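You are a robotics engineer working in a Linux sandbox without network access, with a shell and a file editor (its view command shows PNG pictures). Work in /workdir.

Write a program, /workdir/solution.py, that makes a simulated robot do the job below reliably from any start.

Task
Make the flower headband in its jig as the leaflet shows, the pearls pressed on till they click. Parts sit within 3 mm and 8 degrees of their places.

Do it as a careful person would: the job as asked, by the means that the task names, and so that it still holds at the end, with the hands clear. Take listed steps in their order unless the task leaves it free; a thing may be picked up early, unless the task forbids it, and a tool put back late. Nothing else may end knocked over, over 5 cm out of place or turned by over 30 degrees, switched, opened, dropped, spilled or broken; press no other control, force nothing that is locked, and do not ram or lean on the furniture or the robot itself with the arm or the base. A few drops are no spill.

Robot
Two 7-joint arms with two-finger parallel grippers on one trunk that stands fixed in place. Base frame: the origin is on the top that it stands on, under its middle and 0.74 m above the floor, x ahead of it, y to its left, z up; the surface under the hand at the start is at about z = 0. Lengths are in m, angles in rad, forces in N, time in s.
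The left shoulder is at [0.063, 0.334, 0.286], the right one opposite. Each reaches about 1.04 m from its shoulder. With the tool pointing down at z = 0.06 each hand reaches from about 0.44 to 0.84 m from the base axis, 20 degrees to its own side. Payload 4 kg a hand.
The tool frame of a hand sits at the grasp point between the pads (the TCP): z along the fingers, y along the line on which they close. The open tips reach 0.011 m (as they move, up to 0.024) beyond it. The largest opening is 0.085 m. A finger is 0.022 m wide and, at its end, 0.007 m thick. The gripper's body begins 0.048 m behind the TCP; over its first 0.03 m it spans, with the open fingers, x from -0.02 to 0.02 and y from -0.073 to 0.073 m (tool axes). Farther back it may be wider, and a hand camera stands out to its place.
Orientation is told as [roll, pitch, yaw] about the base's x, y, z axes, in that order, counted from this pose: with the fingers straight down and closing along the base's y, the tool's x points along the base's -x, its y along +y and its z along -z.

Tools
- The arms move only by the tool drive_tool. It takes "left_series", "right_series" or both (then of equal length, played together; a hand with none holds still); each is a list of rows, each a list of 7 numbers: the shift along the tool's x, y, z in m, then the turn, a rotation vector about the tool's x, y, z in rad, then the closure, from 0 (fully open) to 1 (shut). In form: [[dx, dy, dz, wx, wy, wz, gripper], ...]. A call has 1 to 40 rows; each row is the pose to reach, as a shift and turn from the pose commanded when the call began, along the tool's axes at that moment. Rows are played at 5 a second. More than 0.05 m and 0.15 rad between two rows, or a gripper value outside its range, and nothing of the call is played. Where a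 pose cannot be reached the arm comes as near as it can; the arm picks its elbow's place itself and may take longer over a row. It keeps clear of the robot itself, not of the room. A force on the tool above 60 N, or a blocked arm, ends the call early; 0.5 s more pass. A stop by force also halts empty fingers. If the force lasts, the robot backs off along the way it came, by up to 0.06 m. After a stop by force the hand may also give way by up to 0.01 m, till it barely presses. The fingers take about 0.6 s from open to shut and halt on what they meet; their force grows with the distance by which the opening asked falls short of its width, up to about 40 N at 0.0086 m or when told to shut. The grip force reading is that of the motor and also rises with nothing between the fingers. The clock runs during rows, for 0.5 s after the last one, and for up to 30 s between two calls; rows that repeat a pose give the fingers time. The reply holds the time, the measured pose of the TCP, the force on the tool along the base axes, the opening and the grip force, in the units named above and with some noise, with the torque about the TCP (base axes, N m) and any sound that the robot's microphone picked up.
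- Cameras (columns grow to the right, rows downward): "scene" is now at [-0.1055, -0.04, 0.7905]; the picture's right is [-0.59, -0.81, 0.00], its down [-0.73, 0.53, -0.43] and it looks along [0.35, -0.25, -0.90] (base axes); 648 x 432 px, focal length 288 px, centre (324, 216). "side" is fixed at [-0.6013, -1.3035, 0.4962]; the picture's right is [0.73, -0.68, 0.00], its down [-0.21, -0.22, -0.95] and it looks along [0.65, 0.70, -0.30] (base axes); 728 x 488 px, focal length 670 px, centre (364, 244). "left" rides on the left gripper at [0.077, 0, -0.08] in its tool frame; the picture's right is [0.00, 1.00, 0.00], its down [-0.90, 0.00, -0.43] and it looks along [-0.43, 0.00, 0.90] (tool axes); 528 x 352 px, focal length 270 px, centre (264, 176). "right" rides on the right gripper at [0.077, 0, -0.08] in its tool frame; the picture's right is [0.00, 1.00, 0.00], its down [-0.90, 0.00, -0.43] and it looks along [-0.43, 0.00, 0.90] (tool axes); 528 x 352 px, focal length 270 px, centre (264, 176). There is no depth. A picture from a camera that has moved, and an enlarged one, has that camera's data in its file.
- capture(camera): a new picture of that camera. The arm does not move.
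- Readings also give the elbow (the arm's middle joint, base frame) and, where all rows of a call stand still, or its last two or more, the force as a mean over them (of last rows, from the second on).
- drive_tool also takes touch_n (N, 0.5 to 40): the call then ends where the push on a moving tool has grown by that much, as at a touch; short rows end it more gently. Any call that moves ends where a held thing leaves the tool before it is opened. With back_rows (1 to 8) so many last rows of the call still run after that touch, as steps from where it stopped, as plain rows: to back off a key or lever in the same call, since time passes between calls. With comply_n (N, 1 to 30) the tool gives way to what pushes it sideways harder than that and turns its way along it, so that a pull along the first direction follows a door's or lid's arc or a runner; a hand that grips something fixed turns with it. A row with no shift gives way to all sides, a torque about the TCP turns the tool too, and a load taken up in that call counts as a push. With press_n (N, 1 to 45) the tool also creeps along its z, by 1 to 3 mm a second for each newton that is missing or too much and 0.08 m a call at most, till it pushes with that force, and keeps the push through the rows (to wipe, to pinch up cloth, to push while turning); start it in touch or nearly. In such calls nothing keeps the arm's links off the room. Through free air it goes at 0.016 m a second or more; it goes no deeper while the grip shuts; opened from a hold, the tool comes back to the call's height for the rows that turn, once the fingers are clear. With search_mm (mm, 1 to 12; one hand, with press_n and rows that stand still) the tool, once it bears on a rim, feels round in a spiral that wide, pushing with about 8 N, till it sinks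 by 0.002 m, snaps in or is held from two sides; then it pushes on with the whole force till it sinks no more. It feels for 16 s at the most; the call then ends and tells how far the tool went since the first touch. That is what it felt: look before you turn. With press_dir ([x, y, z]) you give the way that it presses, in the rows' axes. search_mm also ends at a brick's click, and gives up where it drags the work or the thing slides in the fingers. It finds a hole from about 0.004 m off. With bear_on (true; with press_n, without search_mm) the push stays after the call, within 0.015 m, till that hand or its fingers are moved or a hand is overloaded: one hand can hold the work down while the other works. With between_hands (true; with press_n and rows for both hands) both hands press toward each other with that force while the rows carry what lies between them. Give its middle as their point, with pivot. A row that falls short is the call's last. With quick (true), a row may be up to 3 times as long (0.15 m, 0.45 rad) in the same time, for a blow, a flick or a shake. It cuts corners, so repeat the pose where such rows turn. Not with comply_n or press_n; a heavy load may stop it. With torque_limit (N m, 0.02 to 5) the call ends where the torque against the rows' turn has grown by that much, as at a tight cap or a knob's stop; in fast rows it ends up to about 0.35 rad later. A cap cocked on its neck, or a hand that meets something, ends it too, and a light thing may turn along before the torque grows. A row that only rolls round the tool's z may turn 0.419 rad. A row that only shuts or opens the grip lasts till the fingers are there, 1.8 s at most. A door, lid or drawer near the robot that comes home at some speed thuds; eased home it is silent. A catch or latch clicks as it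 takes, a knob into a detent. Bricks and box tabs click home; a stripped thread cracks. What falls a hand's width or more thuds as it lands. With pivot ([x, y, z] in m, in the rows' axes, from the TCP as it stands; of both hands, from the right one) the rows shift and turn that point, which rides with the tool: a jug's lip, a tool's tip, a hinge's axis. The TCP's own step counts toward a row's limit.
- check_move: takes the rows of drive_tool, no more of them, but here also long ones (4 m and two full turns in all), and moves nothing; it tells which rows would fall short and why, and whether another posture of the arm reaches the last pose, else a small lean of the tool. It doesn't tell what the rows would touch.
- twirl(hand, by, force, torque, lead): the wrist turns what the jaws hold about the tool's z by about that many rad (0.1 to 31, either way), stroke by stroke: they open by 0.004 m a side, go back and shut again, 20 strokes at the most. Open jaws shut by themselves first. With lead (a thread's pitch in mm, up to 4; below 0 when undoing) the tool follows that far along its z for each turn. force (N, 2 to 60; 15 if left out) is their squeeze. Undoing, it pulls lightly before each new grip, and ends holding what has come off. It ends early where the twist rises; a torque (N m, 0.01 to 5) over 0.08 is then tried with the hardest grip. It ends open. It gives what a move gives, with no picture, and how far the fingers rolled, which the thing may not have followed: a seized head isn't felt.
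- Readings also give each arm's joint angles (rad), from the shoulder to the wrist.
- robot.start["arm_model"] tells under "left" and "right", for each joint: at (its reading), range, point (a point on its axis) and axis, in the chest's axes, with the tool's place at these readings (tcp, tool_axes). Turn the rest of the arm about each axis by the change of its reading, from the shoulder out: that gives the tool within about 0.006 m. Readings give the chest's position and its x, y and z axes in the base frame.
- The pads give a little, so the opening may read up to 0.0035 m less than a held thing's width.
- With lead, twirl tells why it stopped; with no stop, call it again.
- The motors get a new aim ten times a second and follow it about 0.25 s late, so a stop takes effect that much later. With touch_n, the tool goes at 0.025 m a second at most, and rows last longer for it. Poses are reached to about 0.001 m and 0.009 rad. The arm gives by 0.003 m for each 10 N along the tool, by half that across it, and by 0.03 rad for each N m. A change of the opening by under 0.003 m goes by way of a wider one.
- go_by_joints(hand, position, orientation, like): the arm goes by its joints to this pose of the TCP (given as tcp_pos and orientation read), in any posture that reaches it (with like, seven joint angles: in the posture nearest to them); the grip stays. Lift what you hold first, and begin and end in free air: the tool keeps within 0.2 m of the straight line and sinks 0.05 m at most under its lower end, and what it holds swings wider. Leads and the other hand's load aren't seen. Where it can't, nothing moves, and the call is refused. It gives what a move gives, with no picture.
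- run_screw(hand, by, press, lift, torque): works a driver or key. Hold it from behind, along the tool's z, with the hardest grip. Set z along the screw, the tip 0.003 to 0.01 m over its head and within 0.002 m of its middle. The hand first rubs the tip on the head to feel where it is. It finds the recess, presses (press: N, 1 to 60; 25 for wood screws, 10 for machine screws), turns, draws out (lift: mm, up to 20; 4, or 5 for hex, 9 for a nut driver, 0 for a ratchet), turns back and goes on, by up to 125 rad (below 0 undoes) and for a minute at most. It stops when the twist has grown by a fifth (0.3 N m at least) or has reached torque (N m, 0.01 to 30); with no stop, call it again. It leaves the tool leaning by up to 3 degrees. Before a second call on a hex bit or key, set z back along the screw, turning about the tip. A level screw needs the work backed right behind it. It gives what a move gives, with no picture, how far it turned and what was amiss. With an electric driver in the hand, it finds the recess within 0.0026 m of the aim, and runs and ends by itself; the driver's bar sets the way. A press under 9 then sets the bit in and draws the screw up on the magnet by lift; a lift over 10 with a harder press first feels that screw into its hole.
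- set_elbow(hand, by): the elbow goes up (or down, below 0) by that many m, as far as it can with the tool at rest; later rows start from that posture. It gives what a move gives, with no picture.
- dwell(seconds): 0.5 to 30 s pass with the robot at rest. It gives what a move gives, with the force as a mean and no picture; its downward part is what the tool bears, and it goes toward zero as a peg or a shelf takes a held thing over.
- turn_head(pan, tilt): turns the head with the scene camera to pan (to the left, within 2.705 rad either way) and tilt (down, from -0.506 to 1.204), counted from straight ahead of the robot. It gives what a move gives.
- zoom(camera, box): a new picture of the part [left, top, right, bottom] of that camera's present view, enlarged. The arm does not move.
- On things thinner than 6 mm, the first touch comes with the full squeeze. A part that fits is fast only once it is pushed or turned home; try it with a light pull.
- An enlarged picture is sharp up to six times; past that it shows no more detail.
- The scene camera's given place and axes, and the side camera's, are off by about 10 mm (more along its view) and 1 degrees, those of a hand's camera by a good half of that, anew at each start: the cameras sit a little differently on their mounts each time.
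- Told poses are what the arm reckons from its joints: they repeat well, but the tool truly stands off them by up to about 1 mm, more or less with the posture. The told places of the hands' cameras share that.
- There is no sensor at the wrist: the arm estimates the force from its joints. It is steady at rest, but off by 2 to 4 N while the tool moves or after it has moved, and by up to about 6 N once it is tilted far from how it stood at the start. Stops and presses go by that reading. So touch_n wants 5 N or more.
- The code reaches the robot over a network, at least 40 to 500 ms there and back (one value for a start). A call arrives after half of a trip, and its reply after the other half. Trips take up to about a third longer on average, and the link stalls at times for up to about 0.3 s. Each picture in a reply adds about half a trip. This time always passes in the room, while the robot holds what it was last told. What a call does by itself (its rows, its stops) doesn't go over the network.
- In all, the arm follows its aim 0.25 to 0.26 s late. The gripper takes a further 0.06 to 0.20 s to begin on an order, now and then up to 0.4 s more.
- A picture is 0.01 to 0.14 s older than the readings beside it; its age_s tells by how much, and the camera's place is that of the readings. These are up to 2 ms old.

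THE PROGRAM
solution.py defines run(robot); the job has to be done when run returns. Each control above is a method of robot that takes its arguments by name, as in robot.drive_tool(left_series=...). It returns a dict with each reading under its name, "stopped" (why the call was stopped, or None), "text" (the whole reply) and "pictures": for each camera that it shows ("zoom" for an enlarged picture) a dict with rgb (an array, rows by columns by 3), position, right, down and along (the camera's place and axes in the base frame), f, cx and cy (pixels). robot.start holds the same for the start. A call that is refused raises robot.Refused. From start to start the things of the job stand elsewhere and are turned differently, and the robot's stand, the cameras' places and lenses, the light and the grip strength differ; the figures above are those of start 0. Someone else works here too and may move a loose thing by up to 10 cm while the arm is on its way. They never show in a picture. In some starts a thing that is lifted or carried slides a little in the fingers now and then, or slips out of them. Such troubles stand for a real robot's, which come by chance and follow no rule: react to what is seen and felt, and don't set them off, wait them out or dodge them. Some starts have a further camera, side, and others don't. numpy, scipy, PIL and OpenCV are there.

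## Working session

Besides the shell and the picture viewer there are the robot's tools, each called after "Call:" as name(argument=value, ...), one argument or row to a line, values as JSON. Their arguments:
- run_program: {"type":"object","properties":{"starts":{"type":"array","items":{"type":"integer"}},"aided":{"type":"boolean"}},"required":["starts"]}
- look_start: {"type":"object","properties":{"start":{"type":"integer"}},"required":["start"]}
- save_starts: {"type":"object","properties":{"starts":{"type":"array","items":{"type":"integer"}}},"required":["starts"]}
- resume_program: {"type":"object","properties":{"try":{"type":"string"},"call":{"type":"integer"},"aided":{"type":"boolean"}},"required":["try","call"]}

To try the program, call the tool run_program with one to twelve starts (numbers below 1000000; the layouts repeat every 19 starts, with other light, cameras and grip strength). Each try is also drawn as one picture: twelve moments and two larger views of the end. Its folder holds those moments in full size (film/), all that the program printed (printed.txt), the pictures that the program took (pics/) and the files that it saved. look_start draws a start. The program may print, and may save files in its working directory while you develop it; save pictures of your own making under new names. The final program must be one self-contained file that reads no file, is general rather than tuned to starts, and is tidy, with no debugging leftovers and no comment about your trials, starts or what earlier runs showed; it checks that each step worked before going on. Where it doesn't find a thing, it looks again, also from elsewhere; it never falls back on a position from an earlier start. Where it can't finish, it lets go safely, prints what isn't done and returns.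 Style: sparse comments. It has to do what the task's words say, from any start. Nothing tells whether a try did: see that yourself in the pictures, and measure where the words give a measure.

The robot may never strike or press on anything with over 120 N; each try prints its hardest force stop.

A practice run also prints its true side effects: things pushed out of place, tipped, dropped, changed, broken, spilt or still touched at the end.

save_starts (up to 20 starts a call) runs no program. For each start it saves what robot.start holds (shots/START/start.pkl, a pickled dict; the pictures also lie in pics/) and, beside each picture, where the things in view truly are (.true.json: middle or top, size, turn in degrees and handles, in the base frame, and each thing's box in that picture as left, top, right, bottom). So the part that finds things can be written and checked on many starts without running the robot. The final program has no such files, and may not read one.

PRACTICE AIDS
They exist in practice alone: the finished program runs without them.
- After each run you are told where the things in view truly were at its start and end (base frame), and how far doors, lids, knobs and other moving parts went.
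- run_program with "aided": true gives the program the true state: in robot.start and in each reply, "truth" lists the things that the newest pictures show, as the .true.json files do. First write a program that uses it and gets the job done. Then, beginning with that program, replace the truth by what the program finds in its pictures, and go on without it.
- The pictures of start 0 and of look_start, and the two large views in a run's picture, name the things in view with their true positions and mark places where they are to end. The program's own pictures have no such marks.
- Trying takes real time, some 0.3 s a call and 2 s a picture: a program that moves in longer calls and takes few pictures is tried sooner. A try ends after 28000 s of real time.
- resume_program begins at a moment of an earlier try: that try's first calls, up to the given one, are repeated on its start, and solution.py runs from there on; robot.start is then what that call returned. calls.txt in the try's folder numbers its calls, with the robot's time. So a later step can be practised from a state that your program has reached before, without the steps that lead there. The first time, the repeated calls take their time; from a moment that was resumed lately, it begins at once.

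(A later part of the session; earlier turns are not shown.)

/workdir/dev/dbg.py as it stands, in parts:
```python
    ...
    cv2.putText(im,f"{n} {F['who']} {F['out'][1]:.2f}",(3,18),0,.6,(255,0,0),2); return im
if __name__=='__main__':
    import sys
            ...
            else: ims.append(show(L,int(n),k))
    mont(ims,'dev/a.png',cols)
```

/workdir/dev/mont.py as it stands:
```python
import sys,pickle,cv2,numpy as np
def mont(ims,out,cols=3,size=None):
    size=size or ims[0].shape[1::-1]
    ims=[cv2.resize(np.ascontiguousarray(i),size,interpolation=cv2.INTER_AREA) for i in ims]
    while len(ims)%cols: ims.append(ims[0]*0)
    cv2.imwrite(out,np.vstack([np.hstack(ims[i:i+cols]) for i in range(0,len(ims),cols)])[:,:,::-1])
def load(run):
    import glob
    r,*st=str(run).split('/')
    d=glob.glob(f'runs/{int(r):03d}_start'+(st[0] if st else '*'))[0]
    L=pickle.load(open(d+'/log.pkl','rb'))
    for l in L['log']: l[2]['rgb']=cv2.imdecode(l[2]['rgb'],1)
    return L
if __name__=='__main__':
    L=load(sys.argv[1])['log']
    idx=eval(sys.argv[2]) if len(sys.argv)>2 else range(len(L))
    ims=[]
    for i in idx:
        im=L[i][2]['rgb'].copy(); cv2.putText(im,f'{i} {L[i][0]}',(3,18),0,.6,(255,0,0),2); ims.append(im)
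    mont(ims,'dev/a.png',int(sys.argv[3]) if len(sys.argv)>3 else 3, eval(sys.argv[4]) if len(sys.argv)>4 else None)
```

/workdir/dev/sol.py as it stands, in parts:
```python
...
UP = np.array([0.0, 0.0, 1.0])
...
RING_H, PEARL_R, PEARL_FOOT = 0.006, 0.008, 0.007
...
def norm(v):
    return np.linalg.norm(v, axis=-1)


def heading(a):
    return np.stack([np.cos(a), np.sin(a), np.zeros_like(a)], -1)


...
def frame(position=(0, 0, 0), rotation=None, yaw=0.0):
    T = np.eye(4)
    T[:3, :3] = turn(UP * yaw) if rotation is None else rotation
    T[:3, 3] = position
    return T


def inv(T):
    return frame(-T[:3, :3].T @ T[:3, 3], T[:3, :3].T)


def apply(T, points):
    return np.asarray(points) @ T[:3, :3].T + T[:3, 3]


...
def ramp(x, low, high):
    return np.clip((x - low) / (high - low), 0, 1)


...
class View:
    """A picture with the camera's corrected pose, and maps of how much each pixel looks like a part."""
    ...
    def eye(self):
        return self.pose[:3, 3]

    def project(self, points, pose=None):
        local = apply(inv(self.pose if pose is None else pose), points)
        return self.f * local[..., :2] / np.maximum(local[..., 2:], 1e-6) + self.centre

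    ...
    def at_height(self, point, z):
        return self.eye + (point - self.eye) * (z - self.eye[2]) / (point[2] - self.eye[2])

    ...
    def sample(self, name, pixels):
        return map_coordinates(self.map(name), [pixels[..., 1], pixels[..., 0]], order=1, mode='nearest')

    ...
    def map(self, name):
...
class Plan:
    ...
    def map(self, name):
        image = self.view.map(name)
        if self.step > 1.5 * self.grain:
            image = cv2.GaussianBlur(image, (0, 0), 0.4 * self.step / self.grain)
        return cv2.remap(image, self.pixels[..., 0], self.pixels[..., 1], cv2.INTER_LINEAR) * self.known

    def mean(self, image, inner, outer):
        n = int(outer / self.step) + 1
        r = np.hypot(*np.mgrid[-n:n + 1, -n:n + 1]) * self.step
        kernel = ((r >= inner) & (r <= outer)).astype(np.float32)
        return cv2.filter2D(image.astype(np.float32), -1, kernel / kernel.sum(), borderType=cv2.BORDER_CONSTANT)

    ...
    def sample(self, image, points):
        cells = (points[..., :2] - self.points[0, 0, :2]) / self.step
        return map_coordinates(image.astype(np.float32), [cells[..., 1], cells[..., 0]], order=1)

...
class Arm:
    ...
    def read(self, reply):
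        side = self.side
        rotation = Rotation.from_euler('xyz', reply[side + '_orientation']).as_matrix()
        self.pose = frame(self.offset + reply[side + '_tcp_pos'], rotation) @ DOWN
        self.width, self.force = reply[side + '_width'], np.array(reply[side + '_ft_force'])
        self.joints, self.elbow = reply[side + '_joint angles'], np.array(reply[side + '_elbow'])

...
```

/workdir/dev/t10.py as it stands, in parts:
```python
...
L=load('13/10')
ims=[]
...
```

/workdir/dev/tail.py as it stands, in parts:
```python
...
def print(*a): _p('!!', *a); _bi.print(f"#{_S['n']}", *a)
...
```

```bash
cd /workdir && export OMP_NUM_THREADS=1 && cat > dev/w5.py <<'E'
# bench of pearl studies: zoomed inspect view + following side views
from dbg import *
import glob,sys
B=[]
for d in sorted(glob.glob('runs/01[4-9]_start*')+glob.glob('runs/02*_start*')):
    r=f"{int(d[5:8])}/{d.split('start')[1]}"
    try: L=load(r)
    except Exception as e: continue
    if not L['log'][-1][3]['truth']: continue
    for n,F in enumerate(L['fits']):
        if F['who']!='inspect' or F['kind']!='pearl': continue
        i,pose,hand=F['views'][0]; cam=L['log'][i][1]; ids=[i]
        while ids[-1]+1<len(L['log']) and 'side_views' in L['log'][ids[-1]+1][0]: ids.append(ids[-1]+1)
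        tr=[t for k in ids for t in L['log'][k][3]['truth'] if t['name']=='snap pearl']
        v=View(L['log'][i][2],L['grey'][cam],L['fix'][cam]); g=F['pose']
        t=min(tr,key=lambda t:norm(v.at_height(g[:3,3],t['centre'][2])-t['centre']),default=None)
        if t and norm(v.at_height(g[:3,3],t['centre'][2])-t['centre'])>0.007: t=None
        if t and t['centre'][2]==0.027 and len(ids)==1: continue
        B.append(dict(run=r,n=n,ids=ids,guess=g,truth=t,grey=L['grey'][cam],fix=L['fix'][cam],width=hand[1],mount=inv(hand[0])@v.told,jig=L['jig'],
                      pics=[{**L['log'][k][2],'rgb':cv2.imencode('.png',L['log'][k][2]['rgb'])[1]} for k in ids]))
pickle.dump(B,open('dev/pearls.pkl','wb'))
import collections
print(len(B),collections.Counter((b['truth']['tilt'] if b['truth'] else None,len(b['ids'])) for b in B))
print(next(b['truth'] for b in B if b['truth'] and b['truth']['tilt']>50))
E
python3 dev/w5.py; ls -la dev/pearls.pkl
```

```text
315 Counter({(None, 1): 142, (96, 3): 47, (None, 3): 44, (0, 3): 31, (133, 3): 16, (100, 3): 15, (180, 3): 4, (63, 3): 2, (66, 3): 2, (65, 3): 2, (0, 1): 1, (60, 3): 1, (62, 3): 1, (64, 3): 1, (None, 2): 1, (96, 1): 1, (138, 3): 1, (180, 1): 1, (137, 3): 1, (105, 3): 1})
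{'name': 'snap pearl', 'centre': [0.261, -0.432, 0.02], 'size': [0.016, 0.016, 0.014], 'yaw': -155.0, 'tilt': 96, 'foot_top_z': [0.009, 0.03]}
-rw-r--r-- 1 agent agent 141009826 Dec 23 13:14 dev/pearls.pkl
```

```bash
cd /workdir && export OMP_NUM_THREADS=1 && cat > dev/pb.py <<'E'
from dbg import *
B=pickle.load(open('dev/pearls.pkl','rb'))
def views(b):
    out=[]
    for p in b['pics']:
        v=View({**p,'rgb':cv2.imdecode(p['rgb'],1)},b['grey'],b['fix']); v.hand=(v.told@inv(b['mount']),b['width']); out.append(v)
    return out
def crop(v,p,n=150,half=0.014):
    rad=v.f*half/norm(v.eye-p); px=v.project(p); k=n/2/rad
    M=np.array([[k,0,0],[0,k,0]],float); M[:,2]=n/2-px*k
    return cv2.warpAffine(np.clip(v.rgb*150,0,255).astype(np.uint8),M,(n,n),flags=cv2.INTER_AREA),M
if __name__=='__main__':
    import sys
    lo,hi,step=map(int,sys.argv[1:4]); ims=[]
    S=[(i,b) for i,b in enumerate(B) if len(b['ids'])==3 and (b['truth'] and lo<=b['truth']['tilt']<=hi if lo>=0 else not b['truth'])]
    for i,b in S[::step][:28]:
        for k,v in enumerate(views(b)):
            im,_=crop(v,np.array(b['truth']['centre']) if b['truth'] else b['guess'][:3,3],half=0.014 if b['truth'] else 0.022)
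            if k==0: cv2.putText(im,f"{i} t{b['truth'] and b['truth']['tilt']} y{b['truth'] and b['truth']['yaw']}",(2,13),0,.45,(255,0,0),1)
            ims.append(im)
    mont(ims,'dev/a.png',12)
E
python3 dev/pb.py 55 180 3
```

```text
(no output)
```

View /workdir/dev/a.png

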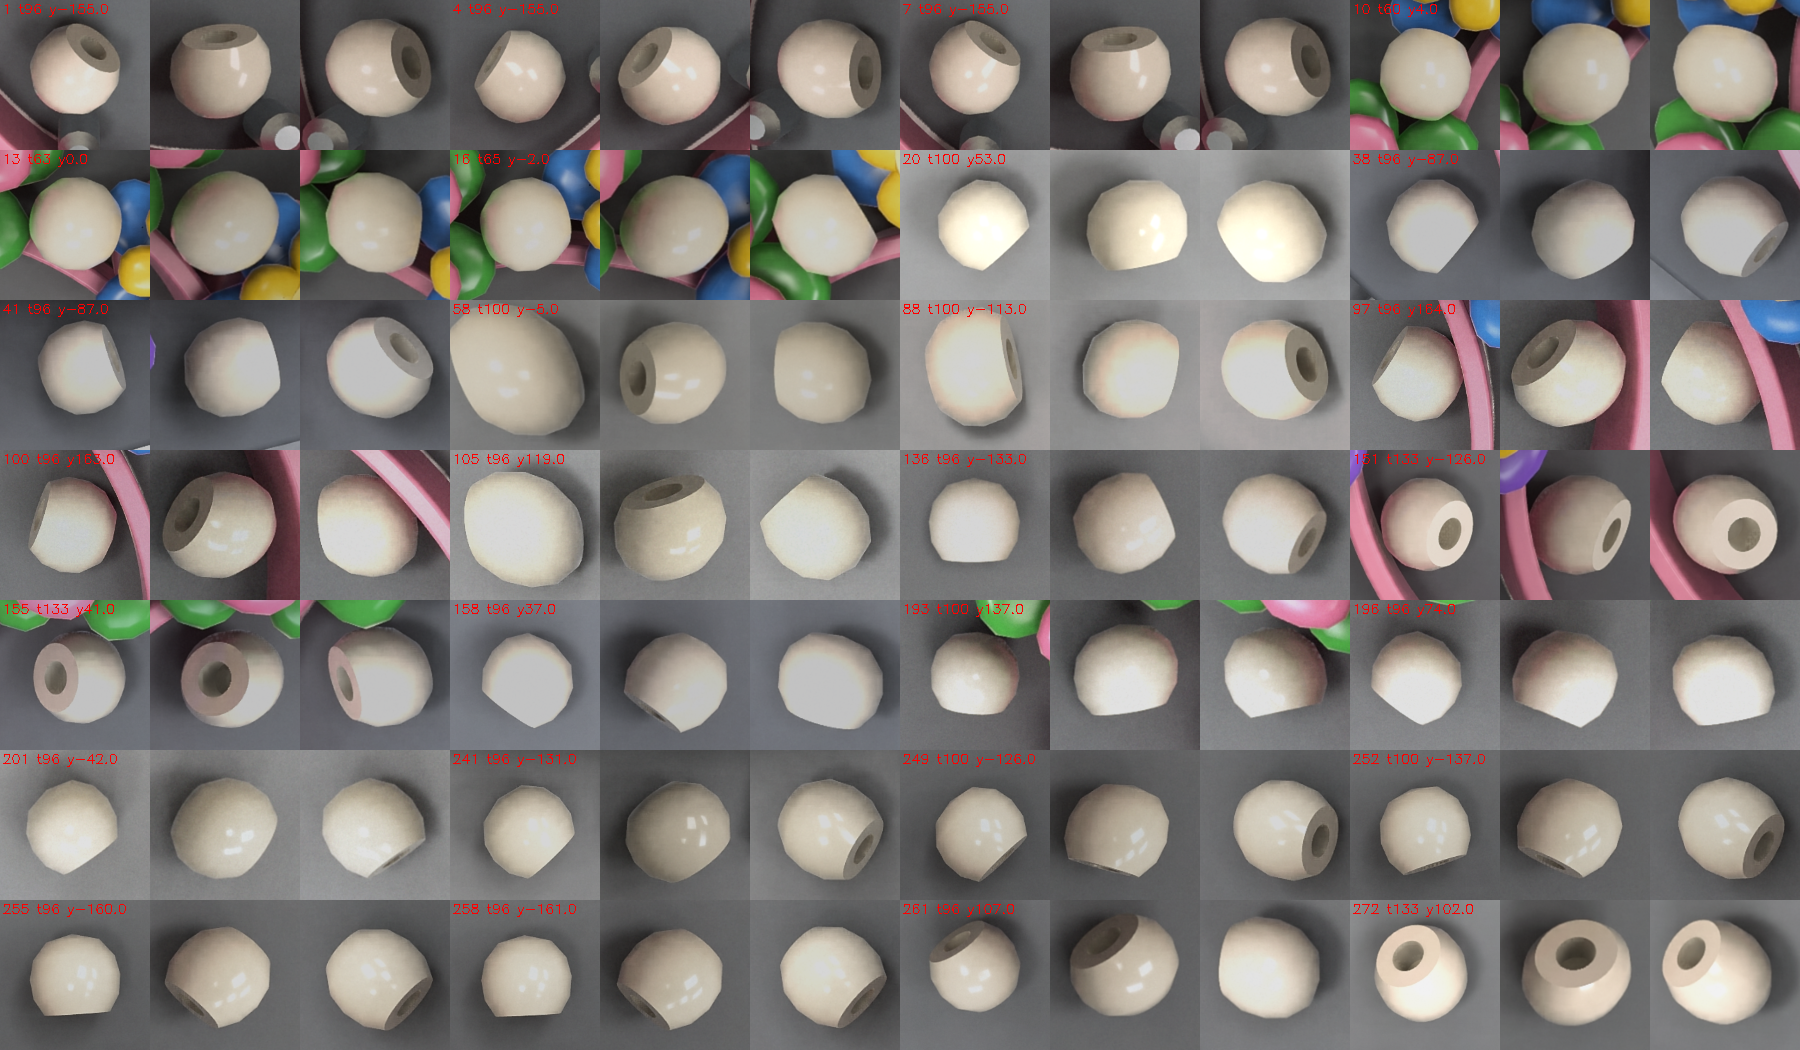

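```bash
cd /workdir && export OMP_NUM_THREADS=1 && cat > dev/w6.py <<'E'
from pb import *
def facing(v,p,half=0.012,n=480):
    s=(p-v.eye)/norm(p-v.eye); u=np.cross(v.pose[:3,1],s); u/=norm(u); w=np.cross(s,u)
    t=(np.arange(n)+.5)/n*2*half-half; P=p+t[None,:,None]*u+t[:,None,None]*w; px=v.project(P).astype(np.float32)
    im=cv2.remap(np.clip(v.rgb*150,0,255).astype(np.uint8),px[...,0],px[...,1],cv2.INTER_CUBIC)
    for k in range(0,n+1,40):
        im[:,min(k,n-1)]=im[:,min(k,n-1)]*.8; im[min(k,n-1)]=im[min(k,n-1)]*.8
    return im
ims=[]
for i,k in ((255,0),(136,0),(258,0),(252,0),(249,1),(201,0)):
    b=B[i]; ims.append(facing(views(b)[k],np.array(b['truth']['centre'])))
mont(ims,'dev/a.png',3)
E
python3 dev/w6.py
```

```text
(no output)
```

View /workdir/dev/a.png

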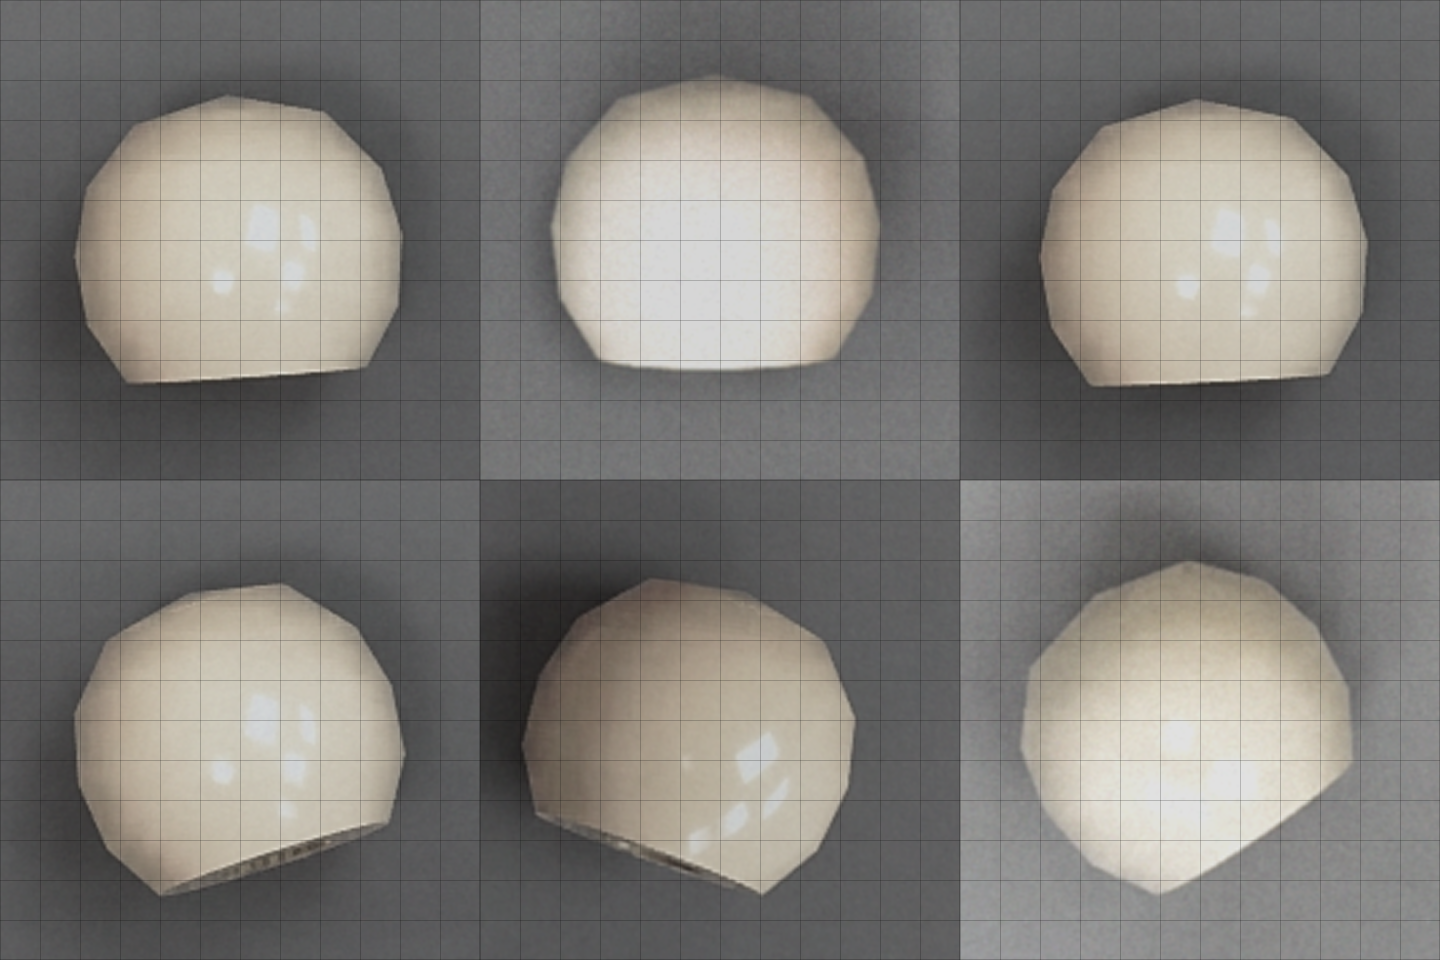

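```bash
cd /workdir && export OMP_NUM_THREADS=1 && sed -i 's/for i,b in S\[::step\]\[:28\]/for i,b in S[::step][:44]/' dev/pb.py && python3 dev/pb.py -1 0 1
```

```text
(no output)
```

View /workdir/dev/a.png

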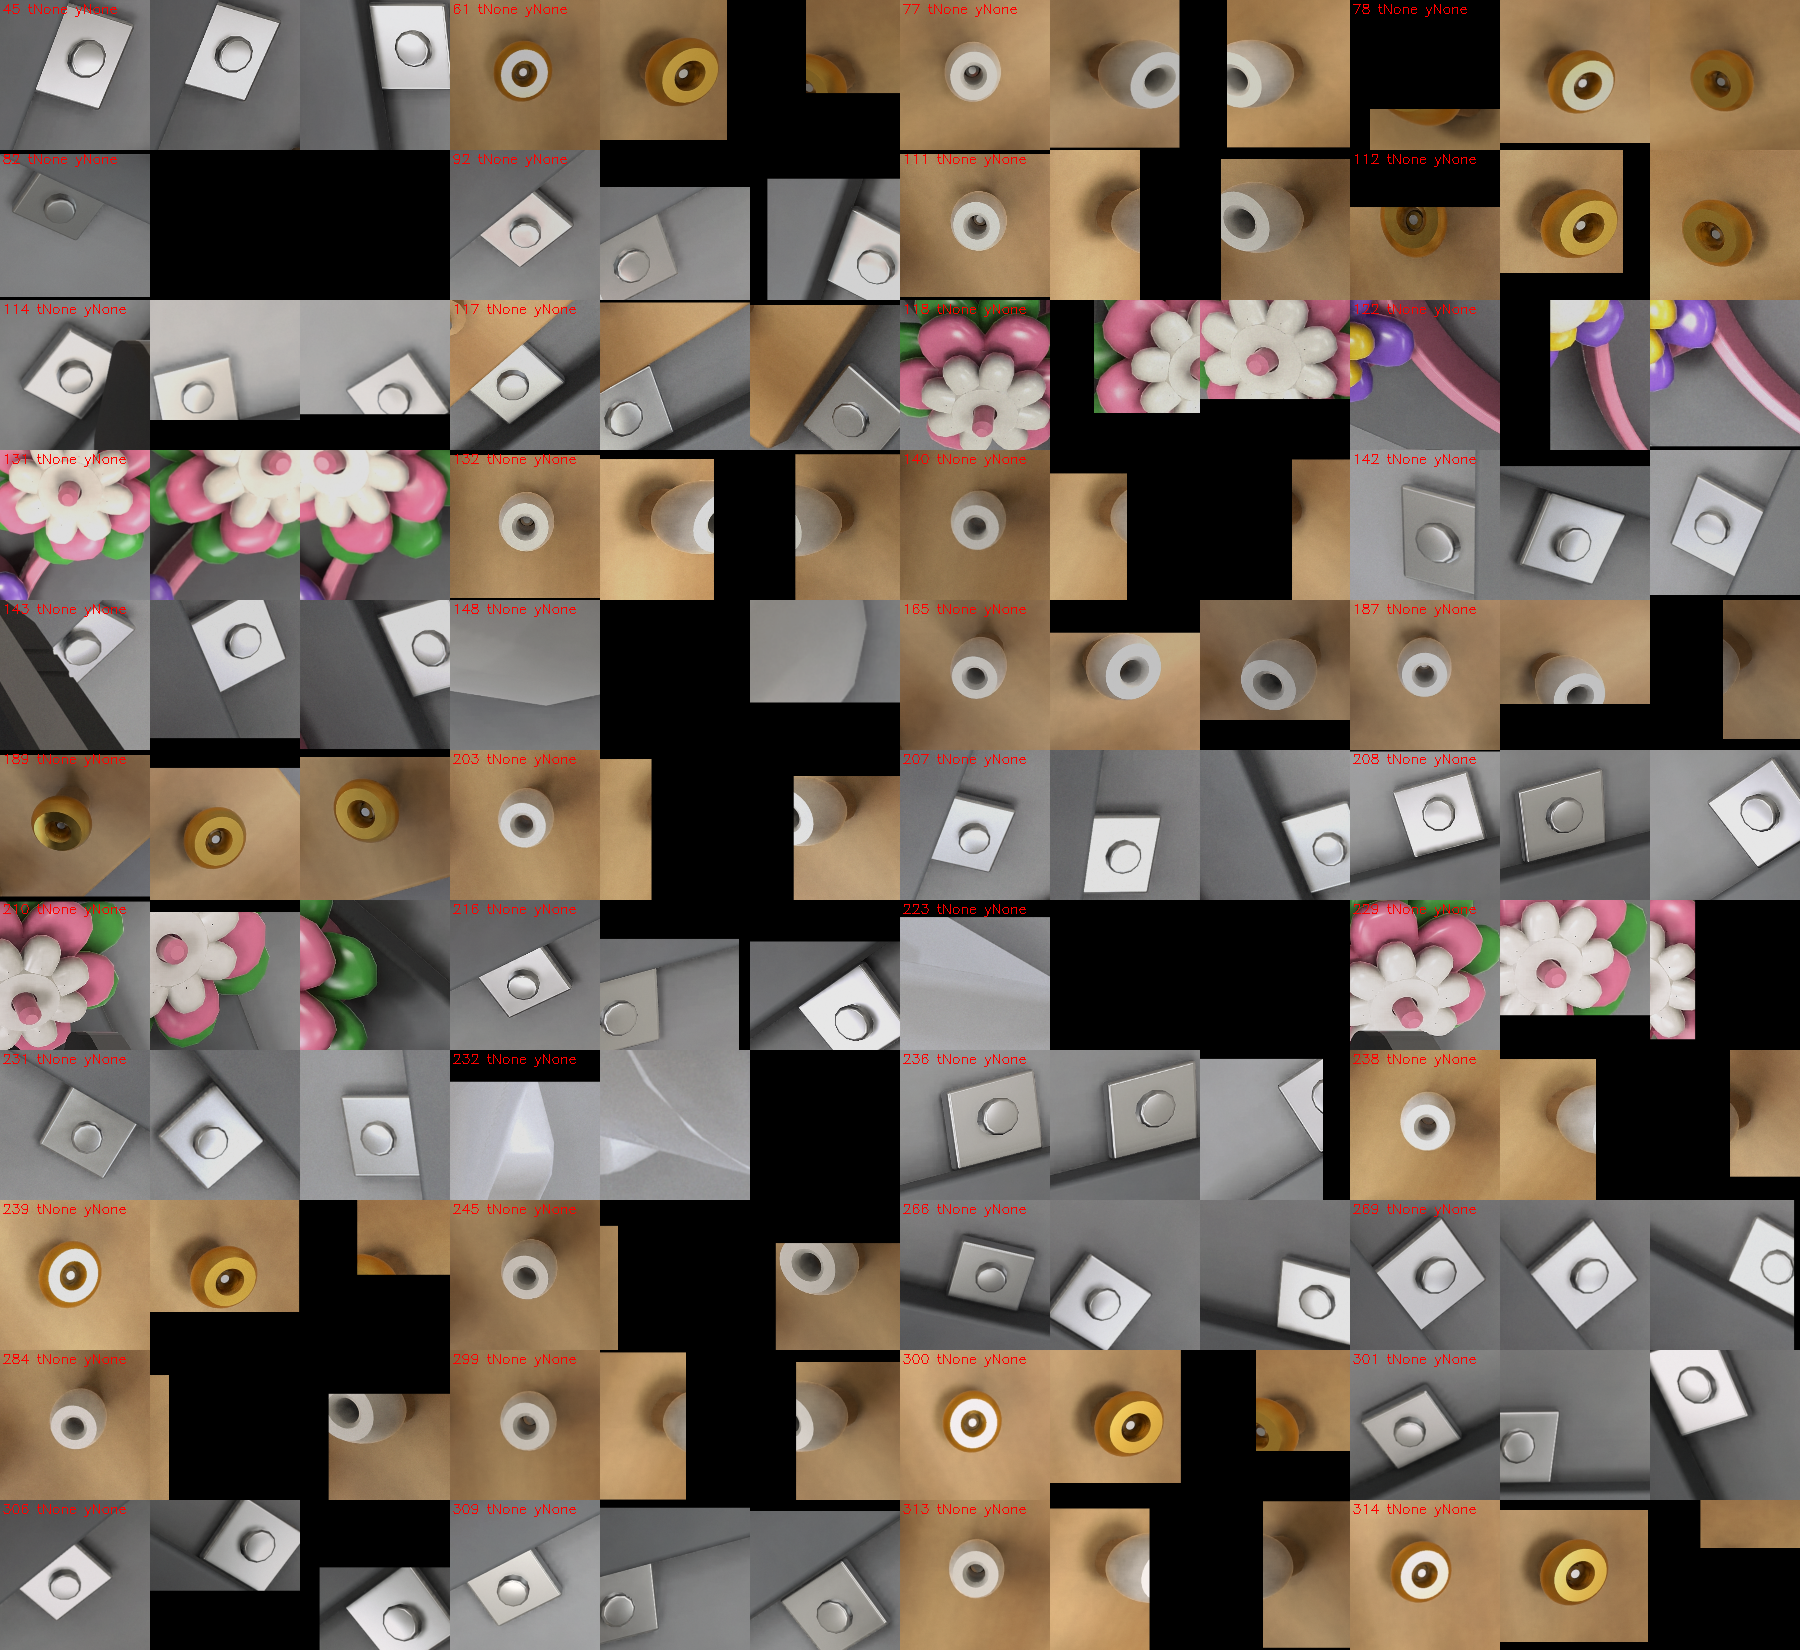

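```bash
cd /workdir && export OMP_NUM_THREADS=1 && cat > dev/w7.py <<'E'
from pb import *
import time,sys
BALL_R, BALL_DROP, FACE_R, HOLE_R = 0.0083, 0.0011, 0.0059, 0.0028
GRAIN=0.000125
LOW,HIGH=float(sys.argv[1]),float(sys.argv[2]); BASE=float(sys.argv[3])
def square_to(axes):
    u = np.cross(axes, [0.6, 0.64, 0.48]); u /= norm(u)[..., None]
    return np.stack([u, np.cross(axes, u), axes], -1)
def edges_about(view, point, half):
    plane = frame(point, square_to((point - view.eye) / norm(point - view.eye)))
    x, y = np.meshgrid(*[np.arange(-half, half, GRAIN)] * 2)
    pixels = view.project(apply(plane, np.stack([x, y, 0 * x], -1)))
    slopes = [np.gradient(view.sample(k, pixels)) for k in range(3)]
    return plane, ramp(np.sqrt(np.sum(np.square(slopes), (0, 1))), LOW, HIGH).astype(np.float32)
def find_ball(view, point, reach):
    plane, edges = edges_about(view, point, reach + 0.01)
    x, y = np.meshgrid(*[np.arange(-0.01, 0.01, GRAIN)] * 2)
    found = []
    for scale in np.linspace(0.92, 1.08, 5):
        rim = (abs(np.hypot(x, y) - scale * BALL_R) < 0.0002).astype(np.float32)
        _, share, _, cell = cv2.minMaxLoc(cv2.matchTemplate(edges, rim / rim.sum(), cv2.TM_CCORR))
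        found.append((share, apply(plane, [*(np.array(cell) * GRAIN - reach), 0]), scale))
    return max(found, key=lambda item: item[0])
def crossing(eyes, points):
    rays = (points - eyes) / norm(points - eyes)[:, None]
    across = np.eye(3) - rays[:, :, None] * rays[:, None]
    return np.linalg.solve(across.sum(0), np.einsum('nij,nj->i', across, points))
def posture(views, centre):
    k = np.arange(1200) + 0.5
    z = 1 - 2 * k / len(k)
    axes = np.sqrt(1 - z ** 2)[:, None] * heading(k * pi * (3 - 5 ** 0.5)) + z[:, None] * UP
    circle = heading(np.linspace(0, 2 * pi, 48, endpoint=False))
    total = 0; shares=[]
    for view in views:
        plane, edges = edges_about(view, centre, 0.012)
        local = axes @ plane[:3, :3]
        spokes = np.einsum('nij,kj->nki', square_to(local), circle)
        face = -(PEARL_FOOT - BALL_DROP) * local[:, None]
        ball, rim, hole = BALL_R * circle + 0 * face, face + FACE_R * spokes, face + HOLE_R * spokes
        facing = ramp(local[:, 2:], 0.05, 0.3) + 0 * hole[..., 0]
        weights = np.hstack([np.sum((ball - face) * local[:, None], -1) > 0, 0.7 * np.maximum(facing, rim[..., 2] < 0), 0.5 * facing])
        points = np.hstack([ball, rim, hole])
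        cells = (points[..., :2] / (1 + points[..., 2:] / norm(centre - view.eye)) + 0.012) / GRAIN
        cols, rows = np.moveaxis(cells.round().astype(int), -1, 0)
        sc = np.max([np.sum(weights * edges[rows + i, cols + j], 1) for i, j in itertools.product(range(-6, 7, 1), repeat=2)], 0)
        total = total + sc - BASE * weights.sum(1); shares.append(sc/weights.sum(1))
    b=np.argmax(total)
    return axes[b], np.array(shares)[:,b]
if __name__=='__main__':
  ims=[]
  for i,b in enumerate(B):
    V=views(b); t=b['truth']; t0=time.time()
    s0,p0,sc=find_ball(V[0],b['guess'][:3,3],0.005)
    if len(V)<3:
        if t or s0>0.6: print(i,'single',t and t['tilt'],round(s0,2))
        continue
    f=[(s0,p0,sc)]+[find_ball(v,p0,0.012) for v in V[1:]]
    c=crossing(np.array([v.eye for v in V]),np.array([x[1] for x in f]))
    a,sh=posture(V,c); o=c+a*BALL_DROP; tl=np.degrees(np.arccos(a[2]))
    bad = (t and (abs(tl-t['tilt'])>15 and not (t['tilt']==0 and tl<35) or norm(o-t['centre'])>0.0025 or sh.mean()<.7)) or (not t and sh.mean()>.6)
    if bad or len(sys.argv)>4: print(i,t and t['tilt'],round(tl),np.array([x[0] for x in f]),sh,(o-t['centre'])*1000 if t else o*1000,round(time.time()-t0,1))
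E
python3 dev/w7.py 0.008 0.03 0.5
```

```text
0 single 0 0.75
22 0 74 [0.98 0.91 0.98] [0.99 1.   1.  ] [-0.12 -0.21 -0.85] 1.4
23 0 54 [0.98 0.89 0.95] [0.97 0.99 0.99] [-1.05  1.45 -0.38] 1.3
24 0 77 [0.96 0.91 0.96] [0.99 1.   1.  ] [ 1.34  0.65 -1.39] 1.3
25 0 87 [0.94 0.95 0.9 ] [0.99 1.   0.83] [ 0.5   0.96 -1.31] 1.3
26 0 83 [0.96 0.93 0.9 ] [0.98 1.   0.85] [ 0.66  1.   -1.79] 1.3
27 0 83 [0.96 0.93 0.9 ] [0.96 1.   0.82] [ 0.65  1.02 -1.54] 1.4
28 0 83 [0.96 0.92 0.93] [0.95 0.99 0.89] [ 0.91  0.8  -1.4 ] 1.3
29 0 85 [0.98 0.91 0.94] [0.91 0.96 0.88] [ 0.68  0.97 -1.32] 1.2
30 0 99 [0.98 0.9  0.96] [0.82 0.78 0.83] [ 0.57  0.74 -1.35] 1.2
31 0 82 [0.97 0.94 0.85] [0.92 1.   0.85] [ 0.58  1.24 -0.5 ] 1.1
32 0 82 [0.97 0.94 0.91] [0.96 1.   0.84] [ 0.55  1.17 -1.36] 1.3
33 0 83 [0.97 0.95 0.89] [0.96 1.   0.85] [ 0.68  0.93 -1.71] 1.2
34 0 75 [0.95 0.87 0.84] [0.94 0.96 0.84] [-1.08  0.27  0.42] 1.3
35 0 79 [0.95 0.86 0.86] [0.92 0.96 0.85] [-1.06 -0.26  0.22] 1.1
36 0 72 [0.97 0.85 0.87] [0.99 0.98 0.93] [-1.35 -0.25 -0.98] 1.2
43 single None 0.65
44 single None 0.63
55 0 57 [0.76 0.88 0.89] [0.97 0.98 0.99] [ 0.56  0.42 -0.28] 1.4
60 single None 0.65
63 0 52 [0.96 0.91 0.91] [1.   0.99 1.  ] [-0.16  1.6  -0.99] 1.4
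78 None 59 [0.44 0.93 0.98] [0.57 0.6  0.64] [334.51  66.53  24.54] 1.0
79 0 54 [0.89 0.78 0.87] [0.99 0.93 0.98] [-0.94  0.86 -0.81] 1.2
96 0 70 [0.94 0.88 0.95] [1.   0.99 0.99] [ 0.11  0.43 -1.3 ] 1.2
103 0 69 [0.94 0.84 0.9 ] [0.91 0.98 0.97] [-0.35  1.83 -0.07] 0.9
109 single None 0.62
112 None 172 [0.78 0.9  0.92] [0.74 0.65 0.59] [283.09 614.49  22.  ] 1.1
115 single None 0.61
121 single 96 0.73
122 None 144 [0.51 0.59 0.89] [0.76 0.43 0.77] [256.8 125.9  31.4] 1.0
130 single None 0.6
135 138 89 [0.67 0.77 0.8 ] [0.4  0.69 0.64] [ -4.06  -8.1  -43.13] 1.3
139 0 69 [0.99 0.9  0.9 ] [0.99 1.   1.  ] [-1.15  1.37 -1.1 ] 1.3
142 None 78 [0.52 0.6  0.46] [0.62 0.72 0.64] [182.07 -60.8   10.87] 0.8
153 0 60 [0.99 0.9  0.93] [0.99 1.   0.98] [-1.08  1.21 -0.89] 1.4
159 0 77 [0.95 0.91 0.86] [0.93 0.99 0.99] [-0.06 -0.47 -0.48] 0.9
160 180 50 [0.89 0.7  0.54] [0.98 0.83 0.61] [-1.83 -1.43  0.68] 1.3
188 single None 0.75
189 None 175 [0.81 0.99 0.95] [0.69 0.73 0.62] [285.16 413.79  23.47] 1.1
190 0 70 [0.87 0.9  0.84] [1.   1.   0.99] [-0.01  1.42 -2.03] 1.3
191 0 70 [0.89 0.88 0.82] [1.   1.   0.98] [ 0.1   1.43 -1.66] 1.4
192 0 72 [0.89 0.84 0.83] [0.98 0.99 1.  ] [ 0.58  1.09 -1.53] 1.3
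199 single None 0.64
202 0 81 [0.97 0.94 0.85] [0.94 0.99 0.81] [-1.24  1.37 -2.19] 1.3
211 single None 0.67
220 single None 0.65
224 single None 0.63
225 single None 0.65
239 None 65 [1.   0.96 0.43] [0.68 0.78 0.41] [335.48 665.73  23.78] 1.0
263 0 56 [0.94 0.93 0.94] [0.97 0.99 1.  ] [-0.69 -0.81 -0.77] 1.1
267 single None 0.65
278 0 73 [0.97 0.9  0.97] [0.98 1.   0.92] [-0.7   0.85 -1.23] 0.9
280 0 73 [0.97 0.91 0.97] [0.98 1.   0.92] [-0.78  1.04 -0.89] 1.2
281 single 180 0.86
286 single None 0.6
288 0 68 [0.91 0.9  0.87] [0.99 1.   1.  ] [ 1.31  0.31 -0.47] 0.9
290 single None 0.65
300 None 173 [1.   0.96 0.57] [0.69 0.66 0.58] [333.66 164.62  22.25] 1.2
306 None 125 [0.56 0.58 0.56] [0.78 0.56 0.58] [ 286.09 -475.96   10.4 ] 1.3
```

```bash
cd /workdir && export OMP_NUM_THREADS=1 && python3 - <<'E'
s=open('dev/w7.py').read()
s=s.replace("""    return plane, ramp(np.sqrt(np.sum(np.square(slopes), (0, 1))), LOW, HIGH).astype(np.float32)""","""    slope = np.sqrt(np.sum(np.square(slopes), (0, 1))).astype(np.float32)
    crest = ramp(slope / (cv2.dilate(slope, np.ones((5, 5))) + 1e-6), 0.6, 0.9)
    return plane, cv2.GaussianBlur((crest * ramp(slope, LOW, HIGH)).astype(np.float32), (0, 0), BLUR)""")
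s=s.replace("BASE=float(sys.argv[3])","BASE=float(sys.argv[3]); BLUR=float(sys.argv[4])").replace("len(sys.argv)>4","len(sys.argv)>5")
s=s.replace("""        total = total + sc - BASE * weights.sum(1); shares.append(sc/weights.sum(1))
    b=np.argmax(total)""","""        total = total + sc - BASE * weights.sum(1); shares.append(sc/weights.sum(1))
    b=np.argmax(total); posture.margin=total[b]-total[0]""")
s=s.replace("round(time.time()-t0,1)","round(posture.margin,1)").replace("if t or s0>0.6:","if t:").replace("sh.mean()<.7","sh.mean()<.5").replace("sh.mean()>.6","sh.mean()>.45")
s=s.replace("        continue\n    f=","        continue\n    if t and t['tilt'] in (96,100) and i%3: continue\n    f=")
open('dev/w7.py','w').write(s)
E
python3 dev/w7.py 0.006 0.02 0.7 1.0 all | awk '{printf "%s\n",$0}' | sed -E 's/ +/ /g' | cut -c1-90 | paste - - | column -t -s$'\t'
```

```text
bash: column: command not found
```

```bash
cd /workdir && export OMP_NUM_THREADS=1 && python3 dev/w7.py 0.006 0.02 0.7 1.0 all > dev/o.txt; grep -v None dev/o.txt | sed -E 's/ +/ /g' | sort -k2,2n -s | awk '{print $1,$2,$3,$NF}' | tr '\n' ';'; echo; grep None dev/o.txt | sed -E 's/ +/ /g' | sort -t'[' -k3 | tail -8;  grep -v None dev/o.txt | sed -E 's/ +/ /g' | sort -t'[' -k3 | head -12
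```

```text
0 single 0 0.31;22 0 77 1.3;23 0 44 1.8;24 0 60 1.4;25 0 72 2.8;26 0 44 1.8;27 0 71 1.8;28 0 75 3.5;29 0 76 4.3;30 0 78 4.1;31 0 69 2.8;32 0 70 3.1;33 0 67 2.2;34 0 70 4.9;35 0 70 4.0;36 0 66 2.8;55 0 47 2.0;63 0 53 2.1;79 0 65 2.9;96 0 43 2.3;103 0 71 2.1;121 single 96 0.23;139 0 77 3.7;153 0 94 4.2;159 0 76 4.4;190 0 52 0.9;191 0 52 1.0;192 0 55 2.5;202 0 75 3.2;263 0 46 1.2;278 0 45 2.5;280 0 69 3.1;281 single 180 0.37;288 0 59 5.0;10 60 59 7.4;11 62 61 1.6;12 63 59 2.0;13 63 59 2.2;14 64 65 4.5;16 65 55 2.3;17 65 44 0.9;15 66 65 5.7;18 66 65 2.6;3 96 61 1.9;6 96 76 2.9;9 96 91 2.2;21 96 95 6.8;39 96 74 1.8;42 96 63 4.8;54 96 51 1.8;99 96 77 1.2;102 96 45 1.7;105 96 40 0.8;138 96 54 3.6;201 96 90 3.0;255 96 64 1.6;258 96 64 0.9;261 96 70 3.3;273 96 66 4.9;279 96 54 2.4;303 96 59 2.2;243 100 69 5.4;249 100 61 3.1;252 100 63 3.7;294 105 54 2.6;101 133 42 0.8;134 133 76 1.3;141 133 71 2.0;151 133 52 1.6;154 133 36 0.9;155 133 49 1.1;156 133 31 0.7;194 133 68 1.8;195 133 48 1.0;197 133 72 4.8;240 133 60 3.4;272 133 55 1.0;274 133 58 1.4;276 133 63 1.2;292 133 72 2.2;295 133 47 1.0;293 137 56 1.5;135 138 56 2.1;160 180 54 1.3;171 180 35 1.8;198 180 52 0.6;214 180 44 0.6;
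306 None 44 [0.28 0.37 0.35] [0.35 0.28 0.28] [ 286.91 -480.41 5.96] 1.3
301 None 90 [0.33 0.26 0.31] [0.35 0.33 0.32] [ 274.22 -474.79 3.12] 4.8
78 None 49 [0.35 0.39 0.5 ] [0.35 0.39 0.49] [332.97 68.44 16.15] 2.1
266 None 26 [0.32 0.31 0.28] [0.37 0.32 0.31] [287.77 22.36 9.66] 0.8
300 None 68 [0.57 0.49 0.42] [0.37 0.49 0.45] [332.23 164.19 14.46] 2.0
239 None 57 [0.48 0.35 0.3 ] [0.38 0.35 0.32] [335.52 663.82 18.81] 2.5
112 None 45 [0.33 0.33 0.3 ] [0.41 0.31 0.24] [281.6 616.89 17.27] 1.1
118 None 57 [0.33 0.36 0.34] [0.41 0.34 0.26] [298.48 83.95 8.66] 0.3
0 single 0 0.31
121 single 96 0.23
281 single 180 0.37
155 133 49 [0.33 0.37 0.38] [0.2 0.33 0.4 ] [-2.21 -2.78 -5.75] 1.1
135 138 56 [0.27 0.38 0.39] [0.2 0.4 0.32] [ -5.77 -14.48 -38.7 ] 2.1
99 96 77 [0.28 0.33 0.34] [0.21 0.25 0.26] [ 2.45 1.22 -6.08] 1.2
160 180 54 [0.36 0.26 0.34] [0.24 0.26 0.35] [-0.77 -3.57 -2.64] 1.3
102 96 45 [0.31 0.29 0.32] [0.26 0.25 0.29] [-0.38 1.85 2.25] 1.7
240 133 60 [0.29 0.33 0.36] [0.26 0.35 0.33] [ 0.8 -1.59 7.4 ] 3.4
198 180 52 [0.28 0.26 0.39] [0.27 0.23 0.39] [-1.1 -0.66 -3.31] 0.6
156 133 31 [0.33 0.37 0.39] [0.28 0.34 0.39] [-3.49 -1.69 -4.82] 0.7
294 105 54 [0.39 0.37 0.42] [0.28 0.4 0.34] [-0.68 -0.14 4.08] 2.6
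```

```bash
cd /workdir && export OMP_NUM_THREADS=1 && python3 - <<'E'
s=open('dev/w7.py').read()
a=s.index("    slopes = ["); b=s.index("def find_ball")
s=s[:a]+"""    image = cv2.GaussianBlur(np.stack([view.sample(k, pixels) for k in range(3)], -1), (0, 0), 1.0)
    crests = cv2.Canny(np.clip(190 * image, 0, 255).astype(np.uint8), LOW, HIGH, L2gradient=True)
    return plane, np.exp(-(cv2.distanceTransform(~crests, cv2.DIST_L2, 5) * GRAIN / BLUR) ** 2)
"""+s[b:]
s=s.replace("np.linspace(0.92, 1.08, 5)","np.linspace(0.91, 1.09, 7)").replace("BALL_R) < 0.0002","BALL_R) < 0.0001")
open('dev/w7.py','w').write(s)
E
cat > dev/w7.sh <<'E'
python3 dev/w7.py "$@" all > dev/o.txt; grep -v None dev/o.txt | sed -E 's/ +/ /g' | sort -k2,2n -s | awk '{print $1,$2,$3,$NF}' | tr '\n' ';'; echo; grep None dev/o.txt | sed -E 's/ +/ /g' | sort -t'[' -k3 | tail -6;  grep -v None dev/o.txt | sed -E 's/ +/ /g' | sort -t'[' -k3 | head -10
E
sh dev/w7.sh 8 16 0.6 0.0003
```

```text
0 single 0 0.52;22 0 73 3.1;23 0 71 2.7;24 0 70 2.8;25 0 82 3.8;26 0 83 6.8;27 0 82 5.5;28 0 68 4.3;29 0 49 2.3;30 0 78 1.5;31 0 78 5.8;32 0 76 6.6;33 0 85 6.8;34 0 57 4.5;35 0 61 2.9;36 0 53 4.0;55 0 73 1.2;63 0 71 2.1;79 0 68 2.8;96 0 73 2.9;103 0 98 6.1;121 single 96 0.88;139 0 53 1.5;153 0 49 1.1;159 0 71 2.5;190 0 96 2.8;191 0 94 4.5;192 0 94 5.6;202 0 91 3.2;263 0 54 2.1;278 0 70 3.5;280 0 70 2.4;281 single 180 0.84;288 0 55 3.0;10 60 59 9.3;11 62 59 1.5;12 63 65 5.1;13 63 65 7.4;14 64 65 11.5;16 65 65 7.5;17 65 65 7.5;15 66 65 18.6;18 66 65 4.8;3 96 95 39.3;6 96 95 37.9;9 96 95 25.8;21 96 95 26.8;39 96 97 31.8;42 96 97 42.9;54 96 96 30.5;99 96 98 29.4;102 96 98 30.1;105 96 96 32.6;138 96 95 39.6;201 96 95 25.7;255 96 99 30.1;258 96 94 30.6;261 96 98 28.0;273 96 97 30.9;279 96 99 19.8;303 96 96 25.9;243 100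 100 51.3;249 100 102 26.5;252 100 98 28.1;294 105 103 28.5;101 133 133 24.9;134 133 134 27.8;141 133 133 23.1;151 133 133 33.6;154 133 136 26.7;155 133 137 23.1;156 133 134 40.4;194 133 134 40.4;195 133 136 28.3;197 133 137 14.2;240 133 135 42.0;272 133 134 46.4;274 133 134 36.8;276 133 134 37.6;292 133 134 27.9;295 133 133 53.0;293 137 136 13.8;135 138 100 4.2;160 180 61 1.7;171 180 178 16.5;198 180 178 30.3;214 180 178 21.3;
210 None 62 [0.73 0.53 0.69] [0.66 0.4 0.54] [362.22 109.74 28.85] 6.9
112 None 81 [0.72 0.8 0.81] [0.66 0.68 0.52] [284.38 614.16 23.2 ] 8.8
118 None 72 [0.55 0.64 0.48] [0.67 0.4 0.36] [302.56 70.22 24.71] 3.1
216 None 65 [0.64 0.39 0.5 ] [0.71 0.38 0.46] [284.13 18.43 5.19] 8.1
239 None 90 [0.91 0.87 0.49] [0.71 0.77 0.57] [333.94 664.66 18.36] 7.9
187 None 82 [0.72 0.58 0.53] [0.72 0.41 0.33] [285.76 462.65 24.64] 6.1
0 single 0 0.52
121 single 96 0.88
281 single 180 0.84
135 138 100 [0.58 0.65 0.59] [0.34 0.65 0.49] [ -6.67 -10.74 -47.02] 4.2
249 100 102 [0.65 0.6 0.8 ] [0.74 0.79 0.8 ] [-0.26 0.58 -0.98] 26.5
197 133 137 [0.87 0.88 0.88] [0.75 0.78 0.8 ] [-0.51 -0.03 0.39] 14.2
141 133 133 [0.86 0.68 0.87] [0.77 0.76 0.76] [0.37 0.33 0.8 ] 23.1
293 137 136 [0.84 0.87 0.82] [0.77 0.8 0.75] [-0.56 0.44 -0.41] 13.8
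192 0 94 [0.93 0.83 0.82] [0.77 0.83 0.78] [-1.36 0.21 -1.66] 5.6
190 0 96 [0.91 0.82 0.84] [0.77 0.86 0.79] [-1.63 0.45 -1.73] 2.8/workdir/dev/w7.py:15: RuntimeWarning: overflow encountered in square
  return plane, np.exp(-(cv2.distanceTransform(~crests, cv2.DIST_L2, 5) * GRAIN / BLUR) ** 2)
```

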